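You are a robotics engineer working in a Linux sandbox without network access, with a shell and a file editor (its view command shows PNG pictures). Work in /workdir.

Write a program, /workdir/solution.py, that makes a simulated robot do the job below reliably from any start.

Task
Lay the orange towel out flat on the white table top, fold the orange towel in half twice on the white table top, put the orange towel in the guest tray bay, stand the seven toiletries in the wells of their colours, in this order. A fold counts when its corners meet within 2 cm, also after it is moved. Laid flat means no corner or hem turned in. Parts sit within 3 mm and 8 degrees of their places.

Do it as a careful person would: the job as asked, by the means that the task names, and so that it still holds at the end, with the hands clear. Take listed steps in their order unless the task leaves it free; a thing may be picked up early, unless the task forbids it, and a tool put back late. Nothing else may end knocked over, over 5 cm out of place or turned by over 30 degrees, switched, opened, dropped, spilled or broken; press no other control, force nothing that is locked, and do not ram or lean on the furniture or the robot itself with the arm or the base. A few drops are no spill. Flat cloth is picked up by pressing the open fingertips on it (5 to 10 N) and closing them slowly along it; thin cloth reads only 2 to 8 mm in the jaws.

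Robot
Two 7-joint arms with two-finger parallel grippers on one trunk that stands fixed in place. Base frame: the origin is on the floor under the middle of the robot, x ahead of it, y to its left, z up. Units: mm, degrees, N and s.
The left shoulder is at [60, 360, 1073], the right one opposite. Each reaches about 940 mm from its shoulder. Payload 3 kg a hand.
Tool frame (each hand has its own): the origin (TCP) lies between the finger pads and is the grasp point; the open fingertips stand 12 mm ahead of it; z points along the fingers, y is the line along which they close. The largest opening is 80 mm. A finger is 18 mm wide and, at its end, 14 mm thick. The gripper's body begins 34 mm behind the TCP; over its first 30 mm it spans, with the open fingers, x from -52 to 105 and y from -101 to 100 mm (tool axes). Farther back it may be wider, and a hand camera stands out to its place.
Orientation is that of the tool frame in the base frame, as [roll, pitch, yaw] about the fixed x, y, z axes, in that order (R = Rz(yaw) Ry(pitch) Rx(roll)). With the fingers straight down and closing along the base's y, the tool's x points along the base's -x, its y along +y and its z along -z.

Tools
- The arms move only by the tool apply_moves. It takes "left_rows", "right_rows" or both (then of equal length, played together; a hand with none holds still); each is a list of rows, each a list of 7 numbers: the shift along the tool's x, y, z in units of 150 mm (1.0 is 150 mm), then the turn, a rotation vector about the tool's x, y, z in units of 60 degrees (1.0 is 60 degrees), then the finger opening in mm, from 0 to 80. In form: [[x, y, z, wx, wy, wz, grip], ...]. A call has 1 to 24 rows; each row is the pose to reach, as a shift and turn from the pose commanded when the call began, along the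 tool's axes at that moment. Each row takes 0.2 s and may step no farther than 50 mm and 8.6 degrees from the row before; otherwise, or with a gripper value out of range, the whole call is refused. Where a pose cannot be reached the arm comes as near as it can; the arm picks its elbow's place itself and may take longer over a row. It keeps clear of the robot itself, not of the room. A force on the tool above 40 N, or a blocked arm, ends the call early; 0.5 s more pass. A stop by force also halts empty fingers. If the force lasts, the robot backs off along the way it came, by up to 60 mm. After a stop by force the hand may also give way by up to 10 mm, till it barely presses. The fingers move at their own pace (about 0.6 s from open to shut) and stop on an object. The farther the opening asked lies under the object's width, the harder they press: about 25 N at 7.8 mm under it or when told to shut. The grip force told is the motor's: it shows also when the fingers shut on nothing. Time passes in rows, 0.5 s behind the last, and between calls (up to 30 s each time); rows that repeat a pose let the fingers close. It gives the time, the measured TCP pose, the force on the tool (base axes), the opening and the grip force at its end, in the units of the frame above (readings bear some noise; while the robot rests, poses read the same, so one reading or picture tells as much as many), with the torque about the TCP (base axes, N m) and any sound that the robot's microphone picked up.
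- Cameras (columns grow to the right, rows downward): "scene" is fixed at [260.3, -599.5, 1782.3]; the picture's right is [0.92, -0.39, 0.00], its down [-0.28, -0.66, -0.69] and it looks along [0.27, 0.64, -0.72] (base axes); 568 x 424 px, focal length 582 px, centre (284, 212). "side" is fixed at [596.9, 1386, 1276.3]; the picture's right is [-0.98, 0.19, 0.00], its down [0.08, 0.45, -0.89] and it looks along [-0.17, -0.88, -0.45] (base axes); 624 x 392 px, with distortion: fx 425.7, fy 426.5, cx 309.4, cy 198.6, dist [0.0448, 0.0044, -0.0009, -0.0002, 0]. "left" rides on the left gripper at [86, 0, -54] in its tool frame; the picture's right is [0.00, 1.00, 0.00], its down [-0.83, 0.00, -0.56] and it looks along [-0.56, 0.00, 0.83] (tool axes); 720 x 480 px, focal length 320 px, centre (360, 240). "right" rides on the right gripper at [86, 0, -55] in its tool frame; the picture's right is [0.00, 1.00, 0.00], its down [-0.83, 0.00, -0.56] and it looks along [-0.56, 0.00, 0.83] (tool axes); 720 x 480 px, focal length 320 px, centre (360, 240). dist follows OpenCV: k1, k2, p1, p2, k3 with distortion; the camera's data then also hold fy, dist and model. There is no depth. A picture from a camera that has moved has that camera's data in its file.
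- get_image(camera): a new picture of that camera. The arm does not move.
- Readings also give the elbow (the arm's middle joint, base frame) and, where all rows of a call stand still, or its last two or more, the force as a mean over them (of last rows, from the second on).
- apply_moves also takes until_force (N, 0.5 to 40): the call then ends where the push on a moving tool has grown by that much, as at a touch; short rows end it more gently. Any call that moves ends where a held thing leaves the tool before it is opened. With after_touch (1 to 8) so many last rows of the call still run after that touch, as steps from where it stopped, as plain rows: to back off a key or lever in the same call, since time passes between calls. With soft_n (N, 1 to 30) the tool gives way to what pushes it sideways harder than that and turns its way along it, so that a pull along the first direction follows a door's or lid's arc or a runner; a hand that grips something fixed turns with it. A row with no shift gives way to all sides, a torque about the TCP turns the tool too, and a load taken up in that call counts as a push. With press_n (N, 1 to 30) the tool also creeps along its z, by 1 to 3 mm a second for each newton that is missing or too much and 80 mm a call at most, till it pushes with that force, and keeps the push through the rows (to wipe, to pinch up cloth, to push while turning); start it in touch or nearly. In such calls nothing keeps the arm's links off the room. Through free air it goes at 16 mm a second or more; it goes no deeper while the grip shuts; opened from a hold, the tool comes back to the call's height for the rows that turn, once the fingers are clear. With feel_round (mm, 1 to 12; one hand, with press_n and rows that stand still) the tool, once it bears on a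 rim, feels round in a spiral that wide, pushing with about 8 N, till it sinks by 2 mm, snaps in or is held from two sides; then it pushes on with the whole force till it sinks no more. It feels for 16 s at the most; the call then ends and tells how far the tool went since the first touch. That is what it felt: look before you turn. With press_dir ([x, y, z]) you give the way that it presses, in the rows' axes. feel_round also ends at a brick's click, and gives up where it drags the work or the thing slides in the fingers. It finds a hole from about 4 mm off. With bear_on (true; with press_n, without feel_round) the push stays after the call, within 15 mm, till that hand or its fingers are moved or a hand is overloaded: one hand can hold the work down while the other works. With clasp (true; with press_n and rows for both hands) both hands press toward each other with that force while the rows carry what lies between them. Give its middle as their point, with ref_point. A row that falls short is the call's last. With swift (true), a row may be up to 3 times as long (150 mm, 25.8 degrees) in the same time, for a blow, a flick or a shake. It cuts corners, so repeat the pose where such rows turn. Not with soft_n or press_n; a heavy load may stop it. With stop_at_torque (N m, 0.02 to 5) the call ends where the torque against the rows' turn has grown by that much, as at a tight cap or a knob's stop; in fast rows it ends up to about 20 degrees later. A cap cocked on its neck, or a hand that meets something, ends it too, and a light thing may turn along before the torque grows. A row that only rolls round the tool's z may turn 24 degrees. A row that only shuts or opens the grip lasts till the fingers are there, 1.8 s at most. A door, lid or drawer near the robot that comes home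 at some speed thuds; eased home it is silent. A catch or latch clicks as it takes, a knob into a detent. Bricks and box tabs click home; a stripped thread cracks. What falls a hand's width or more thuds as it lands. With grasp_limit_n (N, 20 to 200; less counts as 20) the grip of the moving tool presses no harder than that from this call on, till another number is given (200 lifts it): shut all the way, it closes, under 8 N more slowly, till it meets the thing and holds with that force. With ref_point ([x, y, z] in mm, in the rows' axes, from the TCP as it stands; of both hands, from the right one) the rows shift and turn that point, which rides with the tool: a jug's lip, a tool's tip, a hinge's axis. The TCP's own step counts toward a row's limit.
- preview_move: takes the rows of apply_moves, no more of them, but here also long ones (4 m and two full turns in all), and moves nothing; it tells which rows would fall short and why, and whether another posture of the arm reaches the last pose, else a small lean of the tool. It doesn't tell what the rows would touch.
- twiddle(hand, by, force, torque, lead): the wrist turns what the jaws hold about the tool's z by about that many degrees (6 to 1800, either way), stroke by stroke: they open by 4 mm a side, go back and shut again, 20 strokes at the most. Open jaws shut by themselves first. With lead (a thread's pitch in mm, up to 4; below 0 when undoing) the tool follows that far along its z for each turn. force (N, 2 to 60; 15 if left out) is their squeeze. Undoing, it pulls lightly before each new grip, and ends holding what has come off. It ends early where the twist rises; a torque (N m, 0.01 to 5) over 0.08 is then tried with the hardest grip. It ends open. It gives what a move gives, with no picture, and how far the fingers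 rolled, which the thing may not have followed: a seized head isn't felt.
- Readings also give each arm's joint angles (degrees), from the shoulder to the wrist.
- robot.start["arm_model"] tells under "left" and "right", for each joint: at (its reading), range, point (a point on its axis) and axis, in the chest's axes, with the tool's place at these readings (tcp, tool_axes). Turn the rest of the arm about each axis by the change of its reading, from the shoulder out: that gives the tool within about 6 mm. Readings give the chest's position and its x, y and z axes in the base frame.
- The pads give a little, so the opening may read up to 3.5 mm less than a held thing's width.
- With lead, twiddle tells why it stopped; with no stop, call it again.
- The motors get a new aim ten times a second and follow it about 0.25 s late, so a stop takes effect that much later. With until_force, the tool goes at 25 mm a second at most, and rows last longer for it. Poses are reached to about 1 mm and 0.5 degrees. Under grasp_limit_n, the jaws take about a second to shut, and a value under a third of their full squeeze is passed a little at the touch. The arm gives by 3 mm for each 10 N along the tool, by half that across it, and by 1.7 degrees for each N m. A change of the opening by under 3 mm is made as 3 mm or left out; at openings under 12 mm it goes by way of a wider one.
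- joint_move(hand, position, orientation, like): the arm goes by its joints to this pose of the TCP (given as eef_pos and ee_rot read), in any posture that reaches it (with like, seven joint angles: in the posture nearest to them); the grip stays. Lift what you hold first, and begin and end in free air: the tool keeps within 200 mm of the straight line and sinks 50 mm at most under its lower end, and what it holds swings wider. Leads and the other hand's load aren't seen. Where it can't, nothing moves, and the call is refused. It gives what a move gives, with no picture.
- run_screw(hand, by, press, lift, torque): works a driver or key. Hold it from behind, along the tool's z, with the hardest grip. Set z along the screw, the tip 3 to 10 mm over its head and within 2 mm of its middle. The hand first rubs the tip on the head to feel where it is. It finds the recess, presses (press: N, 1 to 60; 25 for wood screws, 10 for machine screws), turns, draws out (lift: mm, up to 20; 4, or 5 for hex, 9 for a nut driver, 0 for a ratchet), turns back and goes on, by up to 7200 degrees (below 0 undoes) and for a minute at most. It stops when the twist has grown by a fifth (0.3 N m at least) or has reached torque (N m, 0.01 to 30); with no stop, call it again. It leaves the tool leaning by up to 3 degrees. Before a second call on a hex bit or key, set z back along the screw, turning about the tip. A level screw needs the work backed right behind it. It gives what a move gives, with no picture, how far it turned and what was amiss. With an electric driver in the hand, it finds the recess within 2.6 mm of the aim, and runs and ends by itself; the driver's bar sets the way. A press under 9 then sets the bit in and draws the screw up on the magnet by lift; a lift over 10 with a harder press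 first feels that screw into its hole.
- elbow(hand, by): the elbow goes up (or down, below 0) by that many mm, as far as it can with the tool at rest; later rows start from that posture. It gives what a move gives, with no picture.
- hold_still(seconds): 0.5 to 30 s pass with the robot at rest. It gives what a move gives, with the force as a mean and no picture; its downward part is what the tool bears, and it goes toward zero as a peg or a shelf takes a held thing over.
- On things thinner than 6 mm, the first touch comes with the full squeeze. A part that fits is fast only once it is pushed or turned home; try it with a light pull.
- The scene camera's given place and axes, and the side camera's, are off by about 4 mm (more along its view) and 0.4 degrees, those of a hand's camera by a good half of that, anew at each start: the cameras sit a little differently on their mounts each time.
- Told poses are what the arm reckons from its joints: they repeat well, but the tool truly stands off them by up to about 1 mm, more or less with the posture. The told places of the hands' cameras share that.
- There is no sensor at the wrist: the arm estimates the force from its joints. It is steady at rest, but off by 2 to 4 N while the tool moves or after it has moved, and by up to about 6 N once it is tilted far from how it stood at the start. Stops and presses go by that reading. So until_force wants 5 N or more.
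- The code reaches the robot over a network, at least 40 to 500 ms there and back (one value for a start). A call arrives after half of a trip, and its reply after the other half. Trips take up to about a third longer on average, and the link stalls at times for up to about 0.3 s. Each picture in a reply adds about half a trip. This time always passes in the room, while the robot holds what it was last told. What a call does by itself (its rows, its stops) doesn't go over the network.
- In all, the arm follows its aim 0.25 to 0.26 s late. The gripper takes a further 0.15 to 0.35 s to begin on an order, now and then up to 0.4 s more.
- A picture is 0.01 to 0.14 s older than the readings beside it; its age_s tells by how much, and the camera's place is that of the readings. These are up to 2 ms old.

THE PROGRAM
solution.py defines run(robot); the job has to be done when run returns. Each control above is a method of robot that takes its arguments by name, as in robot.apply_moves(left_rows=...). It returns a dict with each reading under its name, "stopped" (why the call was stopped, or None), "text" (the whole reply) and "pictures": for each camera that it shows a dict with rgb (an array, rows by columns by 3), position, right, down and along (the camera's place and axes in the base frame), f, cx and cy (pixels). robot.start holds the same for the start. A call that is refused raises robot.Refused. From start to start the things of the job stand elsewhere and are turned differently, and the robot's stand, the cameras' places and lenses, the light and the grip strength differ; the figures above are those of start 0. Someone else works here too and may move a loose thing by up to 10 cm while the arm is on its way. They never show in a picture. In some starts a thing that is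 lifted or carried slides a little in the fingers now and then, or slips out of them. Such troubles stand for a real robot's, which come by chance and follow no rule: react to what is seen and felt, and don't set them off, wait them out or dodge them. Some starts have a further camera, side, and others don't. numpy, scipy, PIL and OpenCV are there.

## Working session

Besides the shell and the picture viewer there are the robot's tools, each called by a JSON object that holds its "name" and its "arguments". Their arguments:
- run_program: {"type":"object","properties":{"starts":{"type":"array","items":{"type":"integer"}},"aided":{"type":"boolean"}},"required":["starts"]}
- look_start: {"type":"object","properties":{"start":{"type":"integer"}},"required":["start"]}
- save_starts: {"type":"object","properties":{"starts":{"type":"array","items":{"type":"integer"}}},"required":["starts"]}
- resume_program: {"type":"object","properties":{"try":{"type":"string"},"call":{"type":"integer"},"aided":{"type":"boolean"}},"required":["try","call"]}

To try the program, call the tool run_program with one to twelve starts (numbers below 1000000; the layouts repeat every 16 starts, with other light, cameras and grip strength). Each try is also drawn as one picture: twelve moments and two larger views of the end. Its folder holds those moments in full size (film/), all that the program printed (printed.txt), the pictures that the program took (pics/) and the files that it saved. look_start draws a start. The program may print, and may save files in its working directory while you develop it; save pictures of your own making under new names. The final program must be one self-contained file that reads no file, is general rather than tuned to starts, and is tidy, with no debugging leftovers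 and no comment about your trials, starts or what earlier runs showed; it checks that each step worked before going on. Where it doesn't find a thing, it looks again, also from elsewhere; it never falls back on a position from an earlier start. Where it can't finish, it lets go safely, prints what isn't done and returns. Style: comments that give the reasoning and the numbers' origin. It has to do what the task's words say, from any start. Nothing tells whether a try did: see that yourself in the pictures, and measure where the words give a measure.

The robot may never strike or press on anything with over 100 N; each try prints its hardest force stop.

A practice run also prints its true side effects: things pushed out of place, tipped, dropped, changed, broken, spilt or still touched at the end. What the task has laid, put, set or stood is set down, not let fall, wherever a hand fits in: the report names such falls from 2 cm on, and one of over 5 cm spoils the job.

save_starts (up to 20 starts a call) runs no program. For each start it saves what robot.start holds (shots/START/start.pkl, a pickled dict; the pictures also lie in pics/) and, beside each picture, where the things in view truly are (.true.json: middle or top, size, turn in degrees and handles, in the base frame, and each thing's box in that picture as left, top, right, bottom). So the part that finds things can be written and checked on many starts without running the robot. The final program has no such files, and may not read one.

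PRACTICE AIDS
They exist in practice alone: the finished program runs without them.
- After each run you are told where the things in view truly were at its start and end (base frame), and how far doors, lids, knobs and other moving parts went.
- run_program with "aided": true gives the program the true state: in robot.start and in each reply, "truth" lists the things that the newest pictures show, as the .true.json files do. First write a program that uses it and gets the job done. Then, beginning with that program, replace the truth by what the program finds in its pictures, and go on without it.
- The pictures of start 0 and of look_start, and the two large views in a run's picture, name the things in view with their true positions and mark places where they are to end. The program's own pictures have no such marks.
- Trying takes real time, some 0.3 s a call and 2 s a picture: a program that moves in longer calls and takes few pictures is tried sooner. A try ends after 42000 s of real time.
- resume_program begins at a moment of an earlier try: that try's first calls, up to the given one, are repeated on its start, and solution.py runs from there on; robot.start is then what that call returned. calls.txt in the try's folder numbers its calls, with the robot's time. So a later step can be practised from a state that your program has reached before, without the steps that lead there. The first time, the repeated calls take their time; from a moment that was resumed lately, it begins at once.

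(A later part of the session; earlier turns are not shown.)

```bash
cd /workdir; ls; ls p; wc -l p/*.py; cat build.sh
```

```text
build.sh
dbg.py
dev.py
ds.py
lb.py
lc.sh
lf.sh
lg.sh
log.txt
mont.py
om.py
p
p_bak_042
pics
plan_sim.py
runs
shots
solution.py
src
st.py
start0
t1.py
tb1.py
ts1.py
tt1.py
tv.py
tv10.py
tv11.py
tv12.py
tv13.py
tv14.py
tv15.py
tv16.py
tv2.py
tv3.py
tv4.py
tv5.py
tv6.py
tv7.py
tv8.py
tv9.py
v
a_arms.py
b_see.py
c_room.py
d_outline.py
e_bottles.py
f_towel.py
t_bottles.py
t_carry.py
t_dev.py
t_flat.py
t_fold2.py
t_full.py
t_lying.py
t_probe.py
t_survey.py
t_towel.py
   296 p/a_arms.py
   385 p/b_see.py
   195 p/c_room.py
    61 p/d_outline.py
   392 p/e_bottles.py
   502 p/f_towel.py
     8 p/t_bottles.py
    22 p/t_carry.py
    39 p/t_dev.py
    10 p/t_flat.py
    15 p/t_fold2.py
    21 p/t_full.py
     8 p/t_lying.py
    16 p/t_probe.py
    19 p/t_survey.py
    21 p/t_towel.py
  2010 total
#!/bin/bash
cd /workdir; cat p/a_arms.py p/b_see.py p/c_room.py p/d_outline.py p/e_bottles.py p/f_*.py p/t_dev.py $1 > solution.py; python3 -m pyflakes solution.py 2>/dev/null; python3 -c "import ast;ast.parse(open('solution.py').read())"
```

```bash
cd /workdir; cat p/f_towel.py
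```

```text
# ---------------------------------------------------------------- laying out and folding the towel

TIP = 12.           # the fingertips stand this far ahead of the TCP
LEAST_GAP = 2.3     # one layer reads about 4 between the fingers; under this they hold nothing
FOUR_LAYERS = 10.6  # four layers read 11 to 13, three read 8 to 10
CHEAPEST = operator.itemgetter(0)


def directions(corners):
    """Unit vectors along the towel, to the left, and across it, away from the robot."""
    along = unit(corners[2] + corners[3] - corners[0] - corners[1])
    return along, -normal(along)


class Folder:
    """Lays the towel out, folds it and puts it in the bay.

    The heap is opened step by step. Dragged by one corner, the towel becomes a kite, which shows the
    opposite corner or a long hem. Hung from its diagonal and laid down, it always has a long hem on
    top. Hung from a long hem and laid down, it is flat, or will be after a second pass.
    """

    def __init__(self, room, stocker):
        self.room, self.arms, self.stocker = room, room.arms, stocker
        self.centre = np.array([room.near + 210, room.tray.outline()[:, 1].max() + 310])     # where to look for it
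        self.used = []          # places where a pinch failed, or where the fingers last let go

    # ---- looking

    def look(self, hand='left', height=430, layers=1):
        """The outline of the whole towel from straight above; the slight pitch keeps the fingers out of the way."""
        room, outline = self.room, None
        for shift in ((0, 0), (0, 0), (0, 0), (0, -250), (150, 250), (0, -600)):
            spot = self.centre + (0 if outline else np.array(shift))
            hand = hand if spot[1] > -120 else 'right'
            with contextlib.suppress(Trouble):
                outline = Outline(self.arms.look(hand, spot, height, 8), room, TABLE + LAYER * layers)
                self.centre, height = outline.centre, min(height + 50, 520)
                if outline.whole and norm(outline.centre - spot) < 110:
                    break
        if outline is None:
            raise Trouble('the towel was not found')
        # A heap is up to 85 high, and its height goes with how little of the table it covers.
        room.cloth = raised(outline.points[::401], TABLE + np.clip(24 / (outline.area * layers), 20, 85))
        show(outline)
        return outline

    def find_corners(self, picture, expected, layers=1):
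        """Where these corners are in a close picture; None if one of them is missing."""
        outline = Outline(picture, self.room, TABLE + LAYER * layers)
        show(outline, expected)
        points = [corner.point for corner in outline.corners if abs(corner.angle - 90) < 30]
        found = np.array([min(points, key=lambda point: norm(point - place), default=place + 99) for place in expected])
        log('   corner', expected, found - expected)
        return found if np.linalg.norm(found - expected, axis=1).max() < 32 else None

    def confirm(self, picture, expected, layers=1):
        found = self.find_corners(picture, expected, layers)
        if found is None:
            raise Trouble('the towel is not where it was')
        return found

    def find_end(self, picture, end, inward, layers):
        """The two corners of an end of the folded towel, from a close picture.

        The layers seldom end exactly together, so lines are fitted to the outermost of them.
        """
        outline = Outline(picture, self.room, TABLE + LAYER * layers)
        frame = np.array([unit(end[1] - end[0]), inward])
        u, v = np.linalg.solve(frame.T, (outline.contour - end.mean(0)).T)
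        hem = (np.abs(u) < 50) & (np.abs(v) < 35)
        if hem.sum() > 90:
            line = np.polyfit(u[hem], v[hem], 1)
            sides = u[np.abs(v - line[1] - 24) < 16]
            if abs(np.ptp(sides) - WIDTH / 2) < 25:
                found = end.mean(0) + [[u, np.polyval(line, u)] for u in (sides.min(), sides.max())] @ frame
                show(outline, found); log('   end', found.round().tolist(), (found - end).round().tolist())
                return found
        raise Trouble('the towel is not where it was')

    @staticmethod
    def rectangle(outline, width, length, slack, skew):
        """The outline's corners, anticlockwise from the near right one, if it is a rectangle of this size."""
        points = np.array([corner.point for corner in outline.corners if abs(corner.angle - 90) < skew and corner.bend < skew / 4])
        if len(points) != 4:
            return None
        points = np.roll(points, -np.argmin(points.sum(1)), axis=0)
        sides = np.linalg.norm(np.roll(points, -1, axis=0) - points, axis=1)
        log('   sides', sides, 'area', outline.area)
        spare = outline.area * WIDTH * LENGTH - width * length
        return points if np.abs(sides - [width, length] * 2).max() < slack and abs(spare) < slack * length else None

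    # ---- the place of work

    def clear_site(self):
        """Chooses where to lay the towel out: within both arms' reach, and with the fewest bottles to move aside."""
        room = self.room

        def in_the_way(site):
            return [name for name, (foot, _) in room.loose.items() if room.crowds(foot[:2], site)]

        def cost(site):
            far_right = stretch('right', pitched([*site + [WIDTH - 12, 22], TABLE + 15], 90, 0, 0))
            near_left = stretch('left', pitched([*site + [12, LENGTH - 22], TABLE + 15], -90, 0, 0))
            return (max(far_right - 695, 0) + 8 * max(262 - near_left, 0) + 30 * len(in_the_way(site))
                    + norm(site - [room.near + 65, room.left - 85 - LENGTH]) / 20)

        room.site = min(grid(room.near + np.arange(35, 200, 10), np.arange(
            room.tray.outline()[:, 1].max() + 35, room.left - 35 - LENGTH, 10), 0)[..., :2].reshape(-1, 2), key=cost)
        log('site', room.site, in_the_way(room.site))
        for _ in range(6):
            if not in_the_way(room.site):
                return
            try:
                self.stocker.shift(in_the_way(room.site))
            except Trouble as trouble:
                log('TROUBLE', trouble)
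                self.stocker.recover()
                room.scan()

    # ---- pinching

    def pinch_pose(self, hand, corner, hem, inward, turns=(0,)):
        """(cost, pose) for a pinch across the hem that runs from a corner, or turned by one of `turns`.

        One finger lands on the cloth and the other just outside it, where it pushes the hem up. This is
        surer than a pinch on the cloth alone, over which the fingers may slide.
        """
        room, best, opening = self.room, (np.inf, None), 50
        across = normal(hem) * np.sign(normal(hem) @ inward)
        point, obstacles = corner + 22 * hem + (opening / 2 - 13) * across, room.obstacles(cloth=False)
        if point[0] < room.near + 18 or point[1] > room.left - 18:
            return best
        for turn, pitch in itertools.product(turns, (0, -10, 8, -20, -30, -40)):
            cost = abs(wrap(2 * turn)) / 16 + abs(turn) / 60 + abs(pitch) / 8
            yaw = wrap(bearing(hem) + turn * np.sign(normal(hem) @ inward), middle_yaw(hand, point))
            if cost >= best[0] or abs(yaw - middle_yaw(hand, point)) > 145:
                continue
            pose = pitched([*point, room.floor(point) + .5 + LAYER], yaw, pitch, opening)
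            pose[:3] -= TIP * axes(pose)[:, 2] - 9 * abs(np.sin(np.radians(pitch))) * UP    # 9: half a finger's width
            if all(in_reach(hand, lifted(pose, by)) for by in (0, 25)):
                space = room.clearance(pose, obstacles)
                if space > 5:
                    best = min(best, (cost + max(20 - space, 0) / 4, pose), key=CHEAPEST)
        return best

    def corner_pinch(self, hand, corner, turns):
        return min((self.pinch_pose(hand, corner.point, hem, corner.inward, turns) for hem in corner.sides), key=CHEAPEST)

    def hover(self, poses):
        """Brings the hands over these poses, at travel height."""
        arms, ways = self.arms, {}
        for hand, pose in poses.items():
            arms.unwind(hand)
            over = lifted(pose, TRAVEL - pose[2])
            over[4:6] = over[4:6] if in_reach(hand, over) else least_lean(hand, over)
            ways[hand] = arms.withdrawn(hand) + [over, over]
        arms.move(ways)
        for hand in poses:
            arms.sync(hand)

    def pinch(self, poses):
        """Presses the fingertips on the cloth and closes them slowly along it, one hand after the other."""
        arms = self.arms
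        self.used += [pose[:2] for pose in poses.values()]
        arms.move({hand: [lifted(pose, by) for by in (70, 35, 20, 14)] for hand, pose in poses.items()})
        for hand, pose in poses.items():
            closing = [dict(grip=grip) for grip in (*np.linspace(pose[6], 13, 5)[1:], 0, 0)]
            # The way ends 1 over the bare table, on which pressed fingers would judder.
            if arms.go(hand, lifted(pose, -2.5), step=4, until_force=6) or arms.measured(hand)[2] > pose[2] - 1.4:
                arms.go(hand, {}, {}, {}, press_n=7)
                arms.go(hand, *closing, press_n=7)
            else:       # astride a narrow tip
                arms.go(hand, *closing)
            if arms.gap(hand) < LEAST_GAP:
                raise Trouble('the fingers missed the towel')

    def check_hold(self, *hands, layers=1):
        if any(self.arms.gap(hand) < LEAST_GAP * layers for hand in hands):
            raise Trouble('the towel slipped from the fingers')

    def let_go(self, *hands, opening=25):
        """Opens a little, so that the fingers don't push the cloth about, and draws them out upward."""
        poses = {hand: self.arms.pose[hand] for hand in hands}
        self.used = [pose[:2] for pose in poses.values()]
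        self.arms.move({hand: [lifted(pose, by, opening) for by in (0, 25, 85)] for hand, pose in poses.items()})

    def worn(self, point):
        return any(norm(point - place) < 60 for place in self.used)

    def recover(self):
        """Lets the towel down onto the table if it is still held."""
        arms, used = self.arms, self.used
        holding = [hand for hand in HANDS if arms.pose[hand][6] < 10]
        if holding:
            with contextlib.suppress(Trouble):
                arms.move({hand: [dict(xy=np.minimum(arms.pose[hand][:2], [np.inf, self.room.left - 70]),
                                       z=min(arms.pose[hand][2], TABLE + 45))] for hand in holding}, 30)
            self.let_go(*holding)
            self.used += used

    # ---- laying out

    def lay(self, span, way):
        """Hangs the towel between both hands and lays it down, away from the robot (way 1) or toward it (-1).

        The free edge touches down at the site's side, and the hands then sink as fast as they advance.
        """
        site = self.room.site
        start, middle = site[0] + WIDTH * (way < 0), min(site[1] + LENGTH / 2, self.room.left - span / 2 - 65)

        def sweep(marks, step):
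            self.arms.move({hand: [dict(xy=(start + way * x, middle + SIDE[hand] * span / 2), z=TABLE + z, yaw=-90 * SIDE[hand])
                                   for x, z in marks] for hand in HANDS}, step)

        self.arms.move({hand: [dict(z=TABLE + 60)] for hand in HANDS})
        sweep([(120, 190), (-10, 320), (-40, 305)], 45)
        sweep([(-35, 282), (10, 255), (245, 50), (270, 35)], 30)
        self.let_go(*HANDS)
        self.centre = site + [WIDTH / 2, LENGTH / 2]

    def spread(self, outline):
        """Lays the towel out from a long hem, if one can be seen and taken at both ends."""
        best = np.inf, None, None
        for left, right in itertools.permutations(outline.corners, 2):
            length, along = norm(left.point - right.point), unit(left.point - right.point)
            if not 425 < length < 515 or along[1] < .3:
                continue
            edge, inward, poses = outline.edge(right.point, left.point), left.inward + right.inward, {}
            cost = 40 * (1 - edge) + abs(length - LENGTH) / 8
            for hand, corner in zip(HANDS, (left, right)):
                effort, poses[hand] = self.pinch_pose(hand, corner.point, -SIDE[hand] * along, inward, (0, -10, 15, 30, 45, 65, 90))
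                cost += effort + corner.bend + abs(corner.angle - 90) / 10 + 5 * self.worn(corner.point)
            log('   pair', left.point, right.point, 'edge', edge, 'cost', cost)
            if edge > .8 and cost < best[0]:
                best = cost, poses, np.sign(normal(along) @ inward)     # laid the way it lay, the hem falls flat
        _, poses, way = best
        if poses:
            self.hover(poses)
            self.pinch(poses)
            self.lay(min(LENGTH - 47, norm((poses['left'] - poses['right'])[:2]) + 25), way)
        return bool(poses)

    def drag_out(self, outline):
        """Lifts the towel by the corner that stands out most, and drags it along the table into a kite."""
        arms, room = self.arms, self.room
        options = [(np.inf, None)]
        for corner in outline.corners:
            effort, pose = self.corner_pinch('left', corner, (0, 20, 45, 180))
            options.append((4 * effort + 2 * corner.bend + 40 * self.worn(corner.point) - norm(corner.point - outline.centre), pose))
        pose = min(options, key=CHEAPEST)[1]
        if pose is None:
            raise Trouble('no corner of the towel can be taken')
        self.hover({'left': pose})
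        self.pinch({'left': pose})
        # The diagonal is 560 long, so at 560 over the table the tip just hangs clear.
        foot = np.array([room.site[0] + 130, max(room.site[1] - 70, room.tray.outline()[:, 1].max() + 75)])
        head = np.array([room.site[0] + 190, min(foot[1] + 560, room.left - 15)])
        along = unit(head - foot)
        arms.go('left', dict(z=TABLE + 150), dict(xy=foot + 170 * along, z=TABLE + 560, yaw=-90), *[dict(xy=foot)] * 5)
        arms.go('left', dict(xy=foot + 90 * along, z=TABLE + 500), dict(xy=head - 30 * along, z=TABLE + 50), dict(xy=head, z=TABLE + 38))
        self.check_hold('left')
        self.centre = (foot + head) / 2
        return Outline(arms.look('right', foot + 190 * along, 420, 8), room)

    def open_kite(self, kite):
        """The right hand takes the far end of a long hem or of the diagonal, and both lay the towel down again."""
        head, options = self.arms.pose['left'][:2], [(np.inf, None)]
        show(kite)
        for corner in kite.corners:
            length, along = norm(head - corner.point), unit(head - corner.point)
            if length < 410:
                continue
            is_hem = length < 485 and max(side @ along for side in corner.sides) > .95 and kite.edge(corner.point, head) > .8
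            if is_hem:
                cost, pose = self.pinch_pose('right', corner.point, along, corner.inward, (0, -10, 15, 30, 45, 65, 90))
                span, way = LENGTH - 47, np.sign(normal(along) @ corner.inward)
            else:
                cost, pose = self.corner_pinch('right', corner, (0, 20, 45))
                cost, span, way = cost + 6 + max(520 - length, 0) / 8, 490, -1
            cost += corner.bend + abs(corner.angle - 90) / 5
            log('   kite', corner.point, length, is_hem, cost)
            options.append((cost, pose, min(span, length + 5), way))
        _, pose, *how = min(options, key=CHEAPEST)
        if pose is None:
            raise Trouble('the kite shows no second corner')
        self.hover({'right': pose})
        self.pinch({'right': pose})
        self.lay(*how)

    def shake_out(self, outline):
        """Undoes folds: takes the top layer alone, lets the rest fall away from it, and lays it all on the site."""
        arms, site = self.arms, self.room.site
        hand = 'left' if outline.centre[1] > site[1] + 60 else 'right'
        depth = ndimage.distance_transform_edt(outline.mask)[outline.mask]
        spots = outline.points[depth > min(42, depth.max() - 5)][::97]
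        # A folded towel has its own corners at its far side, toward the site's right edge.
        for spot in sorted(spots, key=lambda spot: .3 * abs(spot[1] - site[1]) - spot[0] + 100 * self.worn(spot)):
            pose = min((self.pinch_pose(hand, spot - 22 * hem - 12 * normal(hem), hem, normal(hem), (0, 180))
                        for hem in np.eye(2)), key=CHEAPEST)[1]
            if pose is not None:
                break
        else:
            raise Trouble('the towel cannot be reached')
        self.hover({hand: pose})
        self.pinch({hand: pose})
        start, self.centre = site + [70, 60], site + [140, 170]
        arms.go(hand, dict(z=TABLE + 250), dict(xy=(start[0], pose[1]), z=TABLE + 600, yaw=0), *[dict(xy=start)] * 4)
        self.check_hold(hand)
        arms.go(hand, dict(xy=site + [210, 280], z=TABLE + 50))
        self.let_go(hand)

    def lay_flat(self, folded):
        """Returns the flat towel's corners."""
        widest, vain = (1, 2) if folded else (0, 0)       # the most it has covered, and the passes since
        for attempt in range(14):
            try:
                outline = self.look()
                corners = self.rectangle(outline, WIDTH, LENGTH, 12, 13 + attempt / 2)
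                if corners is not None and self.near_pinches(corners):
                    log('FLAT', SPY[0].truth.get('orange towel', {}).get('lies_open'))
                    return corners
                widest, vain = (outline.area, 0) if outline.area > widest + .03 else (widest, vain + 1)
                if vain > 2 and outline.area < .7:
                    self.shake_out(outline)
                    widest = 0
                elif not self.spread(outline):
                    self.open_kite(self.drag_out(outline))
            except Trouble as trouble:
                log('TROUBLE', trouble)
                self.recover()
        raise Trouble('the towel could not be laid flat')

    # ---- folding

    def near_pinches(self, corners):
        """The poses in which the hands take the flat towel's near corners, if it lies well for folding."""
        along, across = directions(corners)
        poses = {hand: self.pinch_pose(hand, corner, -SIDE[hand] * along, across)[1] for hand, corner in zip(HANDS, corners[[3, 0]])}
        if abs(along[0]) < .2 and all(pose is not None for pose in poses.values()):
            return poses
        return None

    def fold_lengthwise(self, corners):
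        """Both hands take the near corners over to the far ones. Returns the strip's corners."""
        arms, poses = self.arms, self.near_pinches(corners)
        along, across = directions(corners)
        self.hover(poses)
        for hand, corner in zip(HANDS, corners[[3, 0]]):
            poses[hand][:2] += self.confirm(arms.picture(hand), [corner])[0] - corner
        self.pinch(poses)
        goals = corners[[2, 1]] - 19 * across       # the pinches draw the towel toward them by this much

        def sweep(marks, step):
            line = unit(goals[0] - goals[1])
            arms.move({hand: [dict(xy=goals.mean(0) + short * normal(line) + (SPAN / 2 * SIDE[hand] - P['shear']) * line, z=TABLE + z,
                                   yaw=poses[hand][3]) for short, z in marks] for hand in HANDS}, step)
            self.check_hold(*HANDS)

        # The arc stays within the half width, so that the lying half is not pulled along.
        sweep([(270, 45), (200, 110), (140, 130), (140, 130)], 30)
        goals = np.array([self.confirm(arms.picture(hand), [goal])[0] for hand, goal in zip(HANDS, goals)])
        goals[1] += P['right'] * across
        sweep([(90, 95), (44, 50), (34, 38)], 25)       # the hem falls forward by 34 when it is let go
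        self.let_go(*HANDS)
        self.centre = goals.mean(0) - WIDTH / 4 * across
        return self.folded(self.look(height=380, layers=4), WIDTH / 2, LENGTH)

    @staticmethod
    def folded(outline, width, length):
        """The corners of the box round the folded towel, anticlockwise from the near right one."""
        points = cv2.boxPoints(cv2.minAreaRect(outline.contour.astype(np.float32))).astype(float)
        points = points[np.argsort(wrap(bearing((points - points.mean(0)).T)))]
        sides = np.linalg.norm(points[1:3] - points[:2], axis=1)
        fill = outline.area * WIDTH * LENGTH / sides.prod()
        log('   sides', sides, 'fill', fill)
        if np.abs(sides - [width + 8, length + 4]).max() > 22 or fill < .85:
            raise Trouble('a fold went wrong')
        return points

    @staticmethod
    def astride(tip, inward, yaw, opening, step):
        """The pose that has one fingertip at `tip`, on the cloth, and the other one beside it and lower by `step`."""
        lean = np.degrees(np.arcsin(step / (max(opening, 36) + 14)))       # a fingertip is 14 thick
        c, s = heading(lean)
        return np.array([*(tip[:2] - (TIP * s + opening / 2 * c) * inward), tip[2] + TIP * c - opening / 2 * s, yaw,
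                         *(lean * inward), opening])

    def scoop(self, hand, end, inward, offset, bite, layers):
        """Takes all the layers at an end of the folded towel, `offset` from its far corner, `bite` deep.

        The inner finger holds the cloth down and stays where it is, so that the layers are not rubbed apart.
        The outer one slides along the table and pushes the hems up.
        """
        arms, step, opening = self.arms, P['step%d' % layers], bite + 16

        def pose(opening):
            tip = raised(end[1] + offset * unit(end[0] - end[1]) + bite * inward, TABLE + step - P['push%d' % layers])
            return self.astride(tip, inward, wrap(2 * bearing(normal(inward))) / 2, opening, step)

        self.hover({hand: pose(opening)})
        end = self.find_end(arms.picture(hand), end, inward, layers + 1)
        arms.go(hand, *[lifted(pose(opening), by + P['push%d' % layers]) for by in (73, 38, 18, 10, 6, 4)])     # ever more slowly
        shut = lifted(pose(5 * layers), 0, 0)
        for _ in range(3):      # the finger may catch on the table; the hand then backs off a little and can go on
            with contextlib.suppress(Trouble):
                gap = min(arms.gap(hand), opening)
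                arms.go(hand, *[lifted(pose(gap), by) for by in np.linspace(P['push%d' % layers] + 2, 0, 4)], *map(pose, np.arange(gap - 4, 5 * layers, -4)))
                break
        arms.go(hand, shut, shut, shut)
        self.check_hold(hand, layers=layers)

    def set_down(self, hand, tip, inward, opening, step):
        """The reverse of scooping: one finger stays on the cloth while the other one lets the hems down."""
        arms, yaw = self.arms, self.arms.pose[hand][3]
        arms.go(hand, lifted(self.astride(tip, inward, yaw, arms.gap(hand), step), 0, 0), step=20)
        arms.go(hand, *[self.astride(tip, inward, yaw, grip, step) for grip in np.linspace(arms.gap(hand) + 8, opening, 6)])
        self.let_go(hand, opening=opening)

    def fold_across(self, corners):
        """The left hand takes the strip's left end over to its right end. Returns the packet's corners."""
        arms, (along, across) = self.arms, directions(corners)
        offset, bite = P['off2'], P['bite2']
        self.scoop('left', corners[[3, 2]], -along, offset, bite, 2)
        start = arms.pose['left'][:2]
        arms.go('left', dict(xy=start - 15 * along, z=TABLE + 50), dict(xy=start - 105 * along, z=TABLE + 145), step=30)
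        end = self.find_end(arms.look('right', corners[:2].mean(0), 250), corners[:2], along, 3)
        arms.go('right', dict(xy=end[0] - 320 * along, z=TABLE + 250))
        # The towel's own corners are all on the far side, so that is where the ends have to meet.
        goal = end[1] - (offset - P['wide']) * across + (bite + P['short']) * along
        arms.go('left', *[dict(xy=goal + short * along, z=TABLE + z) for short, z in ((185, 175), (75, 115), (8, 50))], step=30)
        self.check_hold('left', layers=2)
        self.set_down('left', raised(goal, TABLE + P['z2']), along, bite + 16, 3)
        self.centre = end.mean(0) + LENGTH / 4 * along
        return self.folded(self.look('right', 300, 6), WIDTH / 2, LENGTH / 2)

    # ---- the bay

    def carry(self, corners):
        """Takes the packet by its open end, which keeps its corners together, and lays it in the bay."""
        arms, room, inward = self.arms, self.room, directions(corners)[0]
        offset, bite = P['off4'], P['bite4']
        room.find_tray()
        self.scoop('right', corners[:2], inward, offset, bite, 4)
        here = arms.pose['right'][:2]
        arms.go('right', dict(xy=here + 10 * inward, z=TABLE + 60, lean=15 * inward),
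                dict(xy=here + 50 * inward, z=TABLE + 140, lean=10 * inward), dict(xy=here + 90 * inward, z=TABLE + 260), step=30)
        out = heading(room.tray.angle) * np.sign(heading(room.tray.angle)[0])
        bay = room.tray.point(Tray.BAY) + (WIDTH / 4 - offset - 5) * normal(out)
        # The way leads along the table's near side, where no bottles stand.
        arms.go('right', dict(xy=(bay[0] - 100, here[1]), z=TABLE + 270, yaw=bearing(out) + 90), dict(xy=bay - 100 * out), step=30)
        arms.go('right', *[dict(xy=bay + x * out, z=TABLE + z) for x, z in ((-140, 225), (-100, 185), (20, 85), (50, 45))], step=20)
        whole = arms.gap('right') > FOUR_LAYERS
        self.set_down('right', raised(bay + (P['end4'] - bite) * out, Tray.FLOOR + P['z4']), -out, bite + 8, 11)
        self.centre = bay
        if not whole:
            raise Trouble('a layer slipped from the fingers')
        outline = self.look('right', 300, 7)
        self.folded(outline, LENGTH / 2, WIDTH / 2)
        log('   over rim', (np.abs(room.tray.local(outline.contour) - Tray.BAY) - Tray.BAY_HALF).max(0))
        if np.max(np.abs(room.tray.local(outline.contour) - Tray.BAY) - Tray.BAY_HALF) > 8:
            raise Trouble('the towel lies on the rim of the bay')

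    def run(self):
        """A fold can't be mended, so after any mishap the towel is laid out anew."""
        for attempt in range(5):
            try:
                self.look()
                self.clear_site()
                self.carry(self.fold_across(self.fold_lengthwise(self.lay_flat(folded=attempt > 0))))
                self.room.site, self.room.bay_top = None, Tray.FLOOR + 6 * LAYER
                return
            except Trouble as trouble:
                print(f'Starting over, since {trouble}.'); log('TROUBLE', trouble)
                self.recover()
        raise Trouble('the towel is not lying folded in the bay')


# ---------------------------------------------------------------- the job

def run(robot):
    room = Room(Arms(robot))
    stocker = Stocker(room)
    try:
        room.survey()
        for worker in (Folder(room, stocker), stocker):
            try:
                worker.run()
            except Trouble as trouble:
                print(f'Not done: {trouble}.')
                with contextlib.suppress(Trouble):
                    worker.recover()
    except Trouble as trouble:
        print(f'Nothing is done: {trouble}.')
    for hand in HANDS:
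        with contextlib.suppress(Trouble):
            room.arms.park(hand)


SPAN = 422
P = dict(push2=3, push4=3.5, step2=5.5, step4=12.5, off2=55, bite2=42, short=0, wide=5, right=4, z2=22, shear=4, off4=55, bite4=54, z4=22, end4=126)
```

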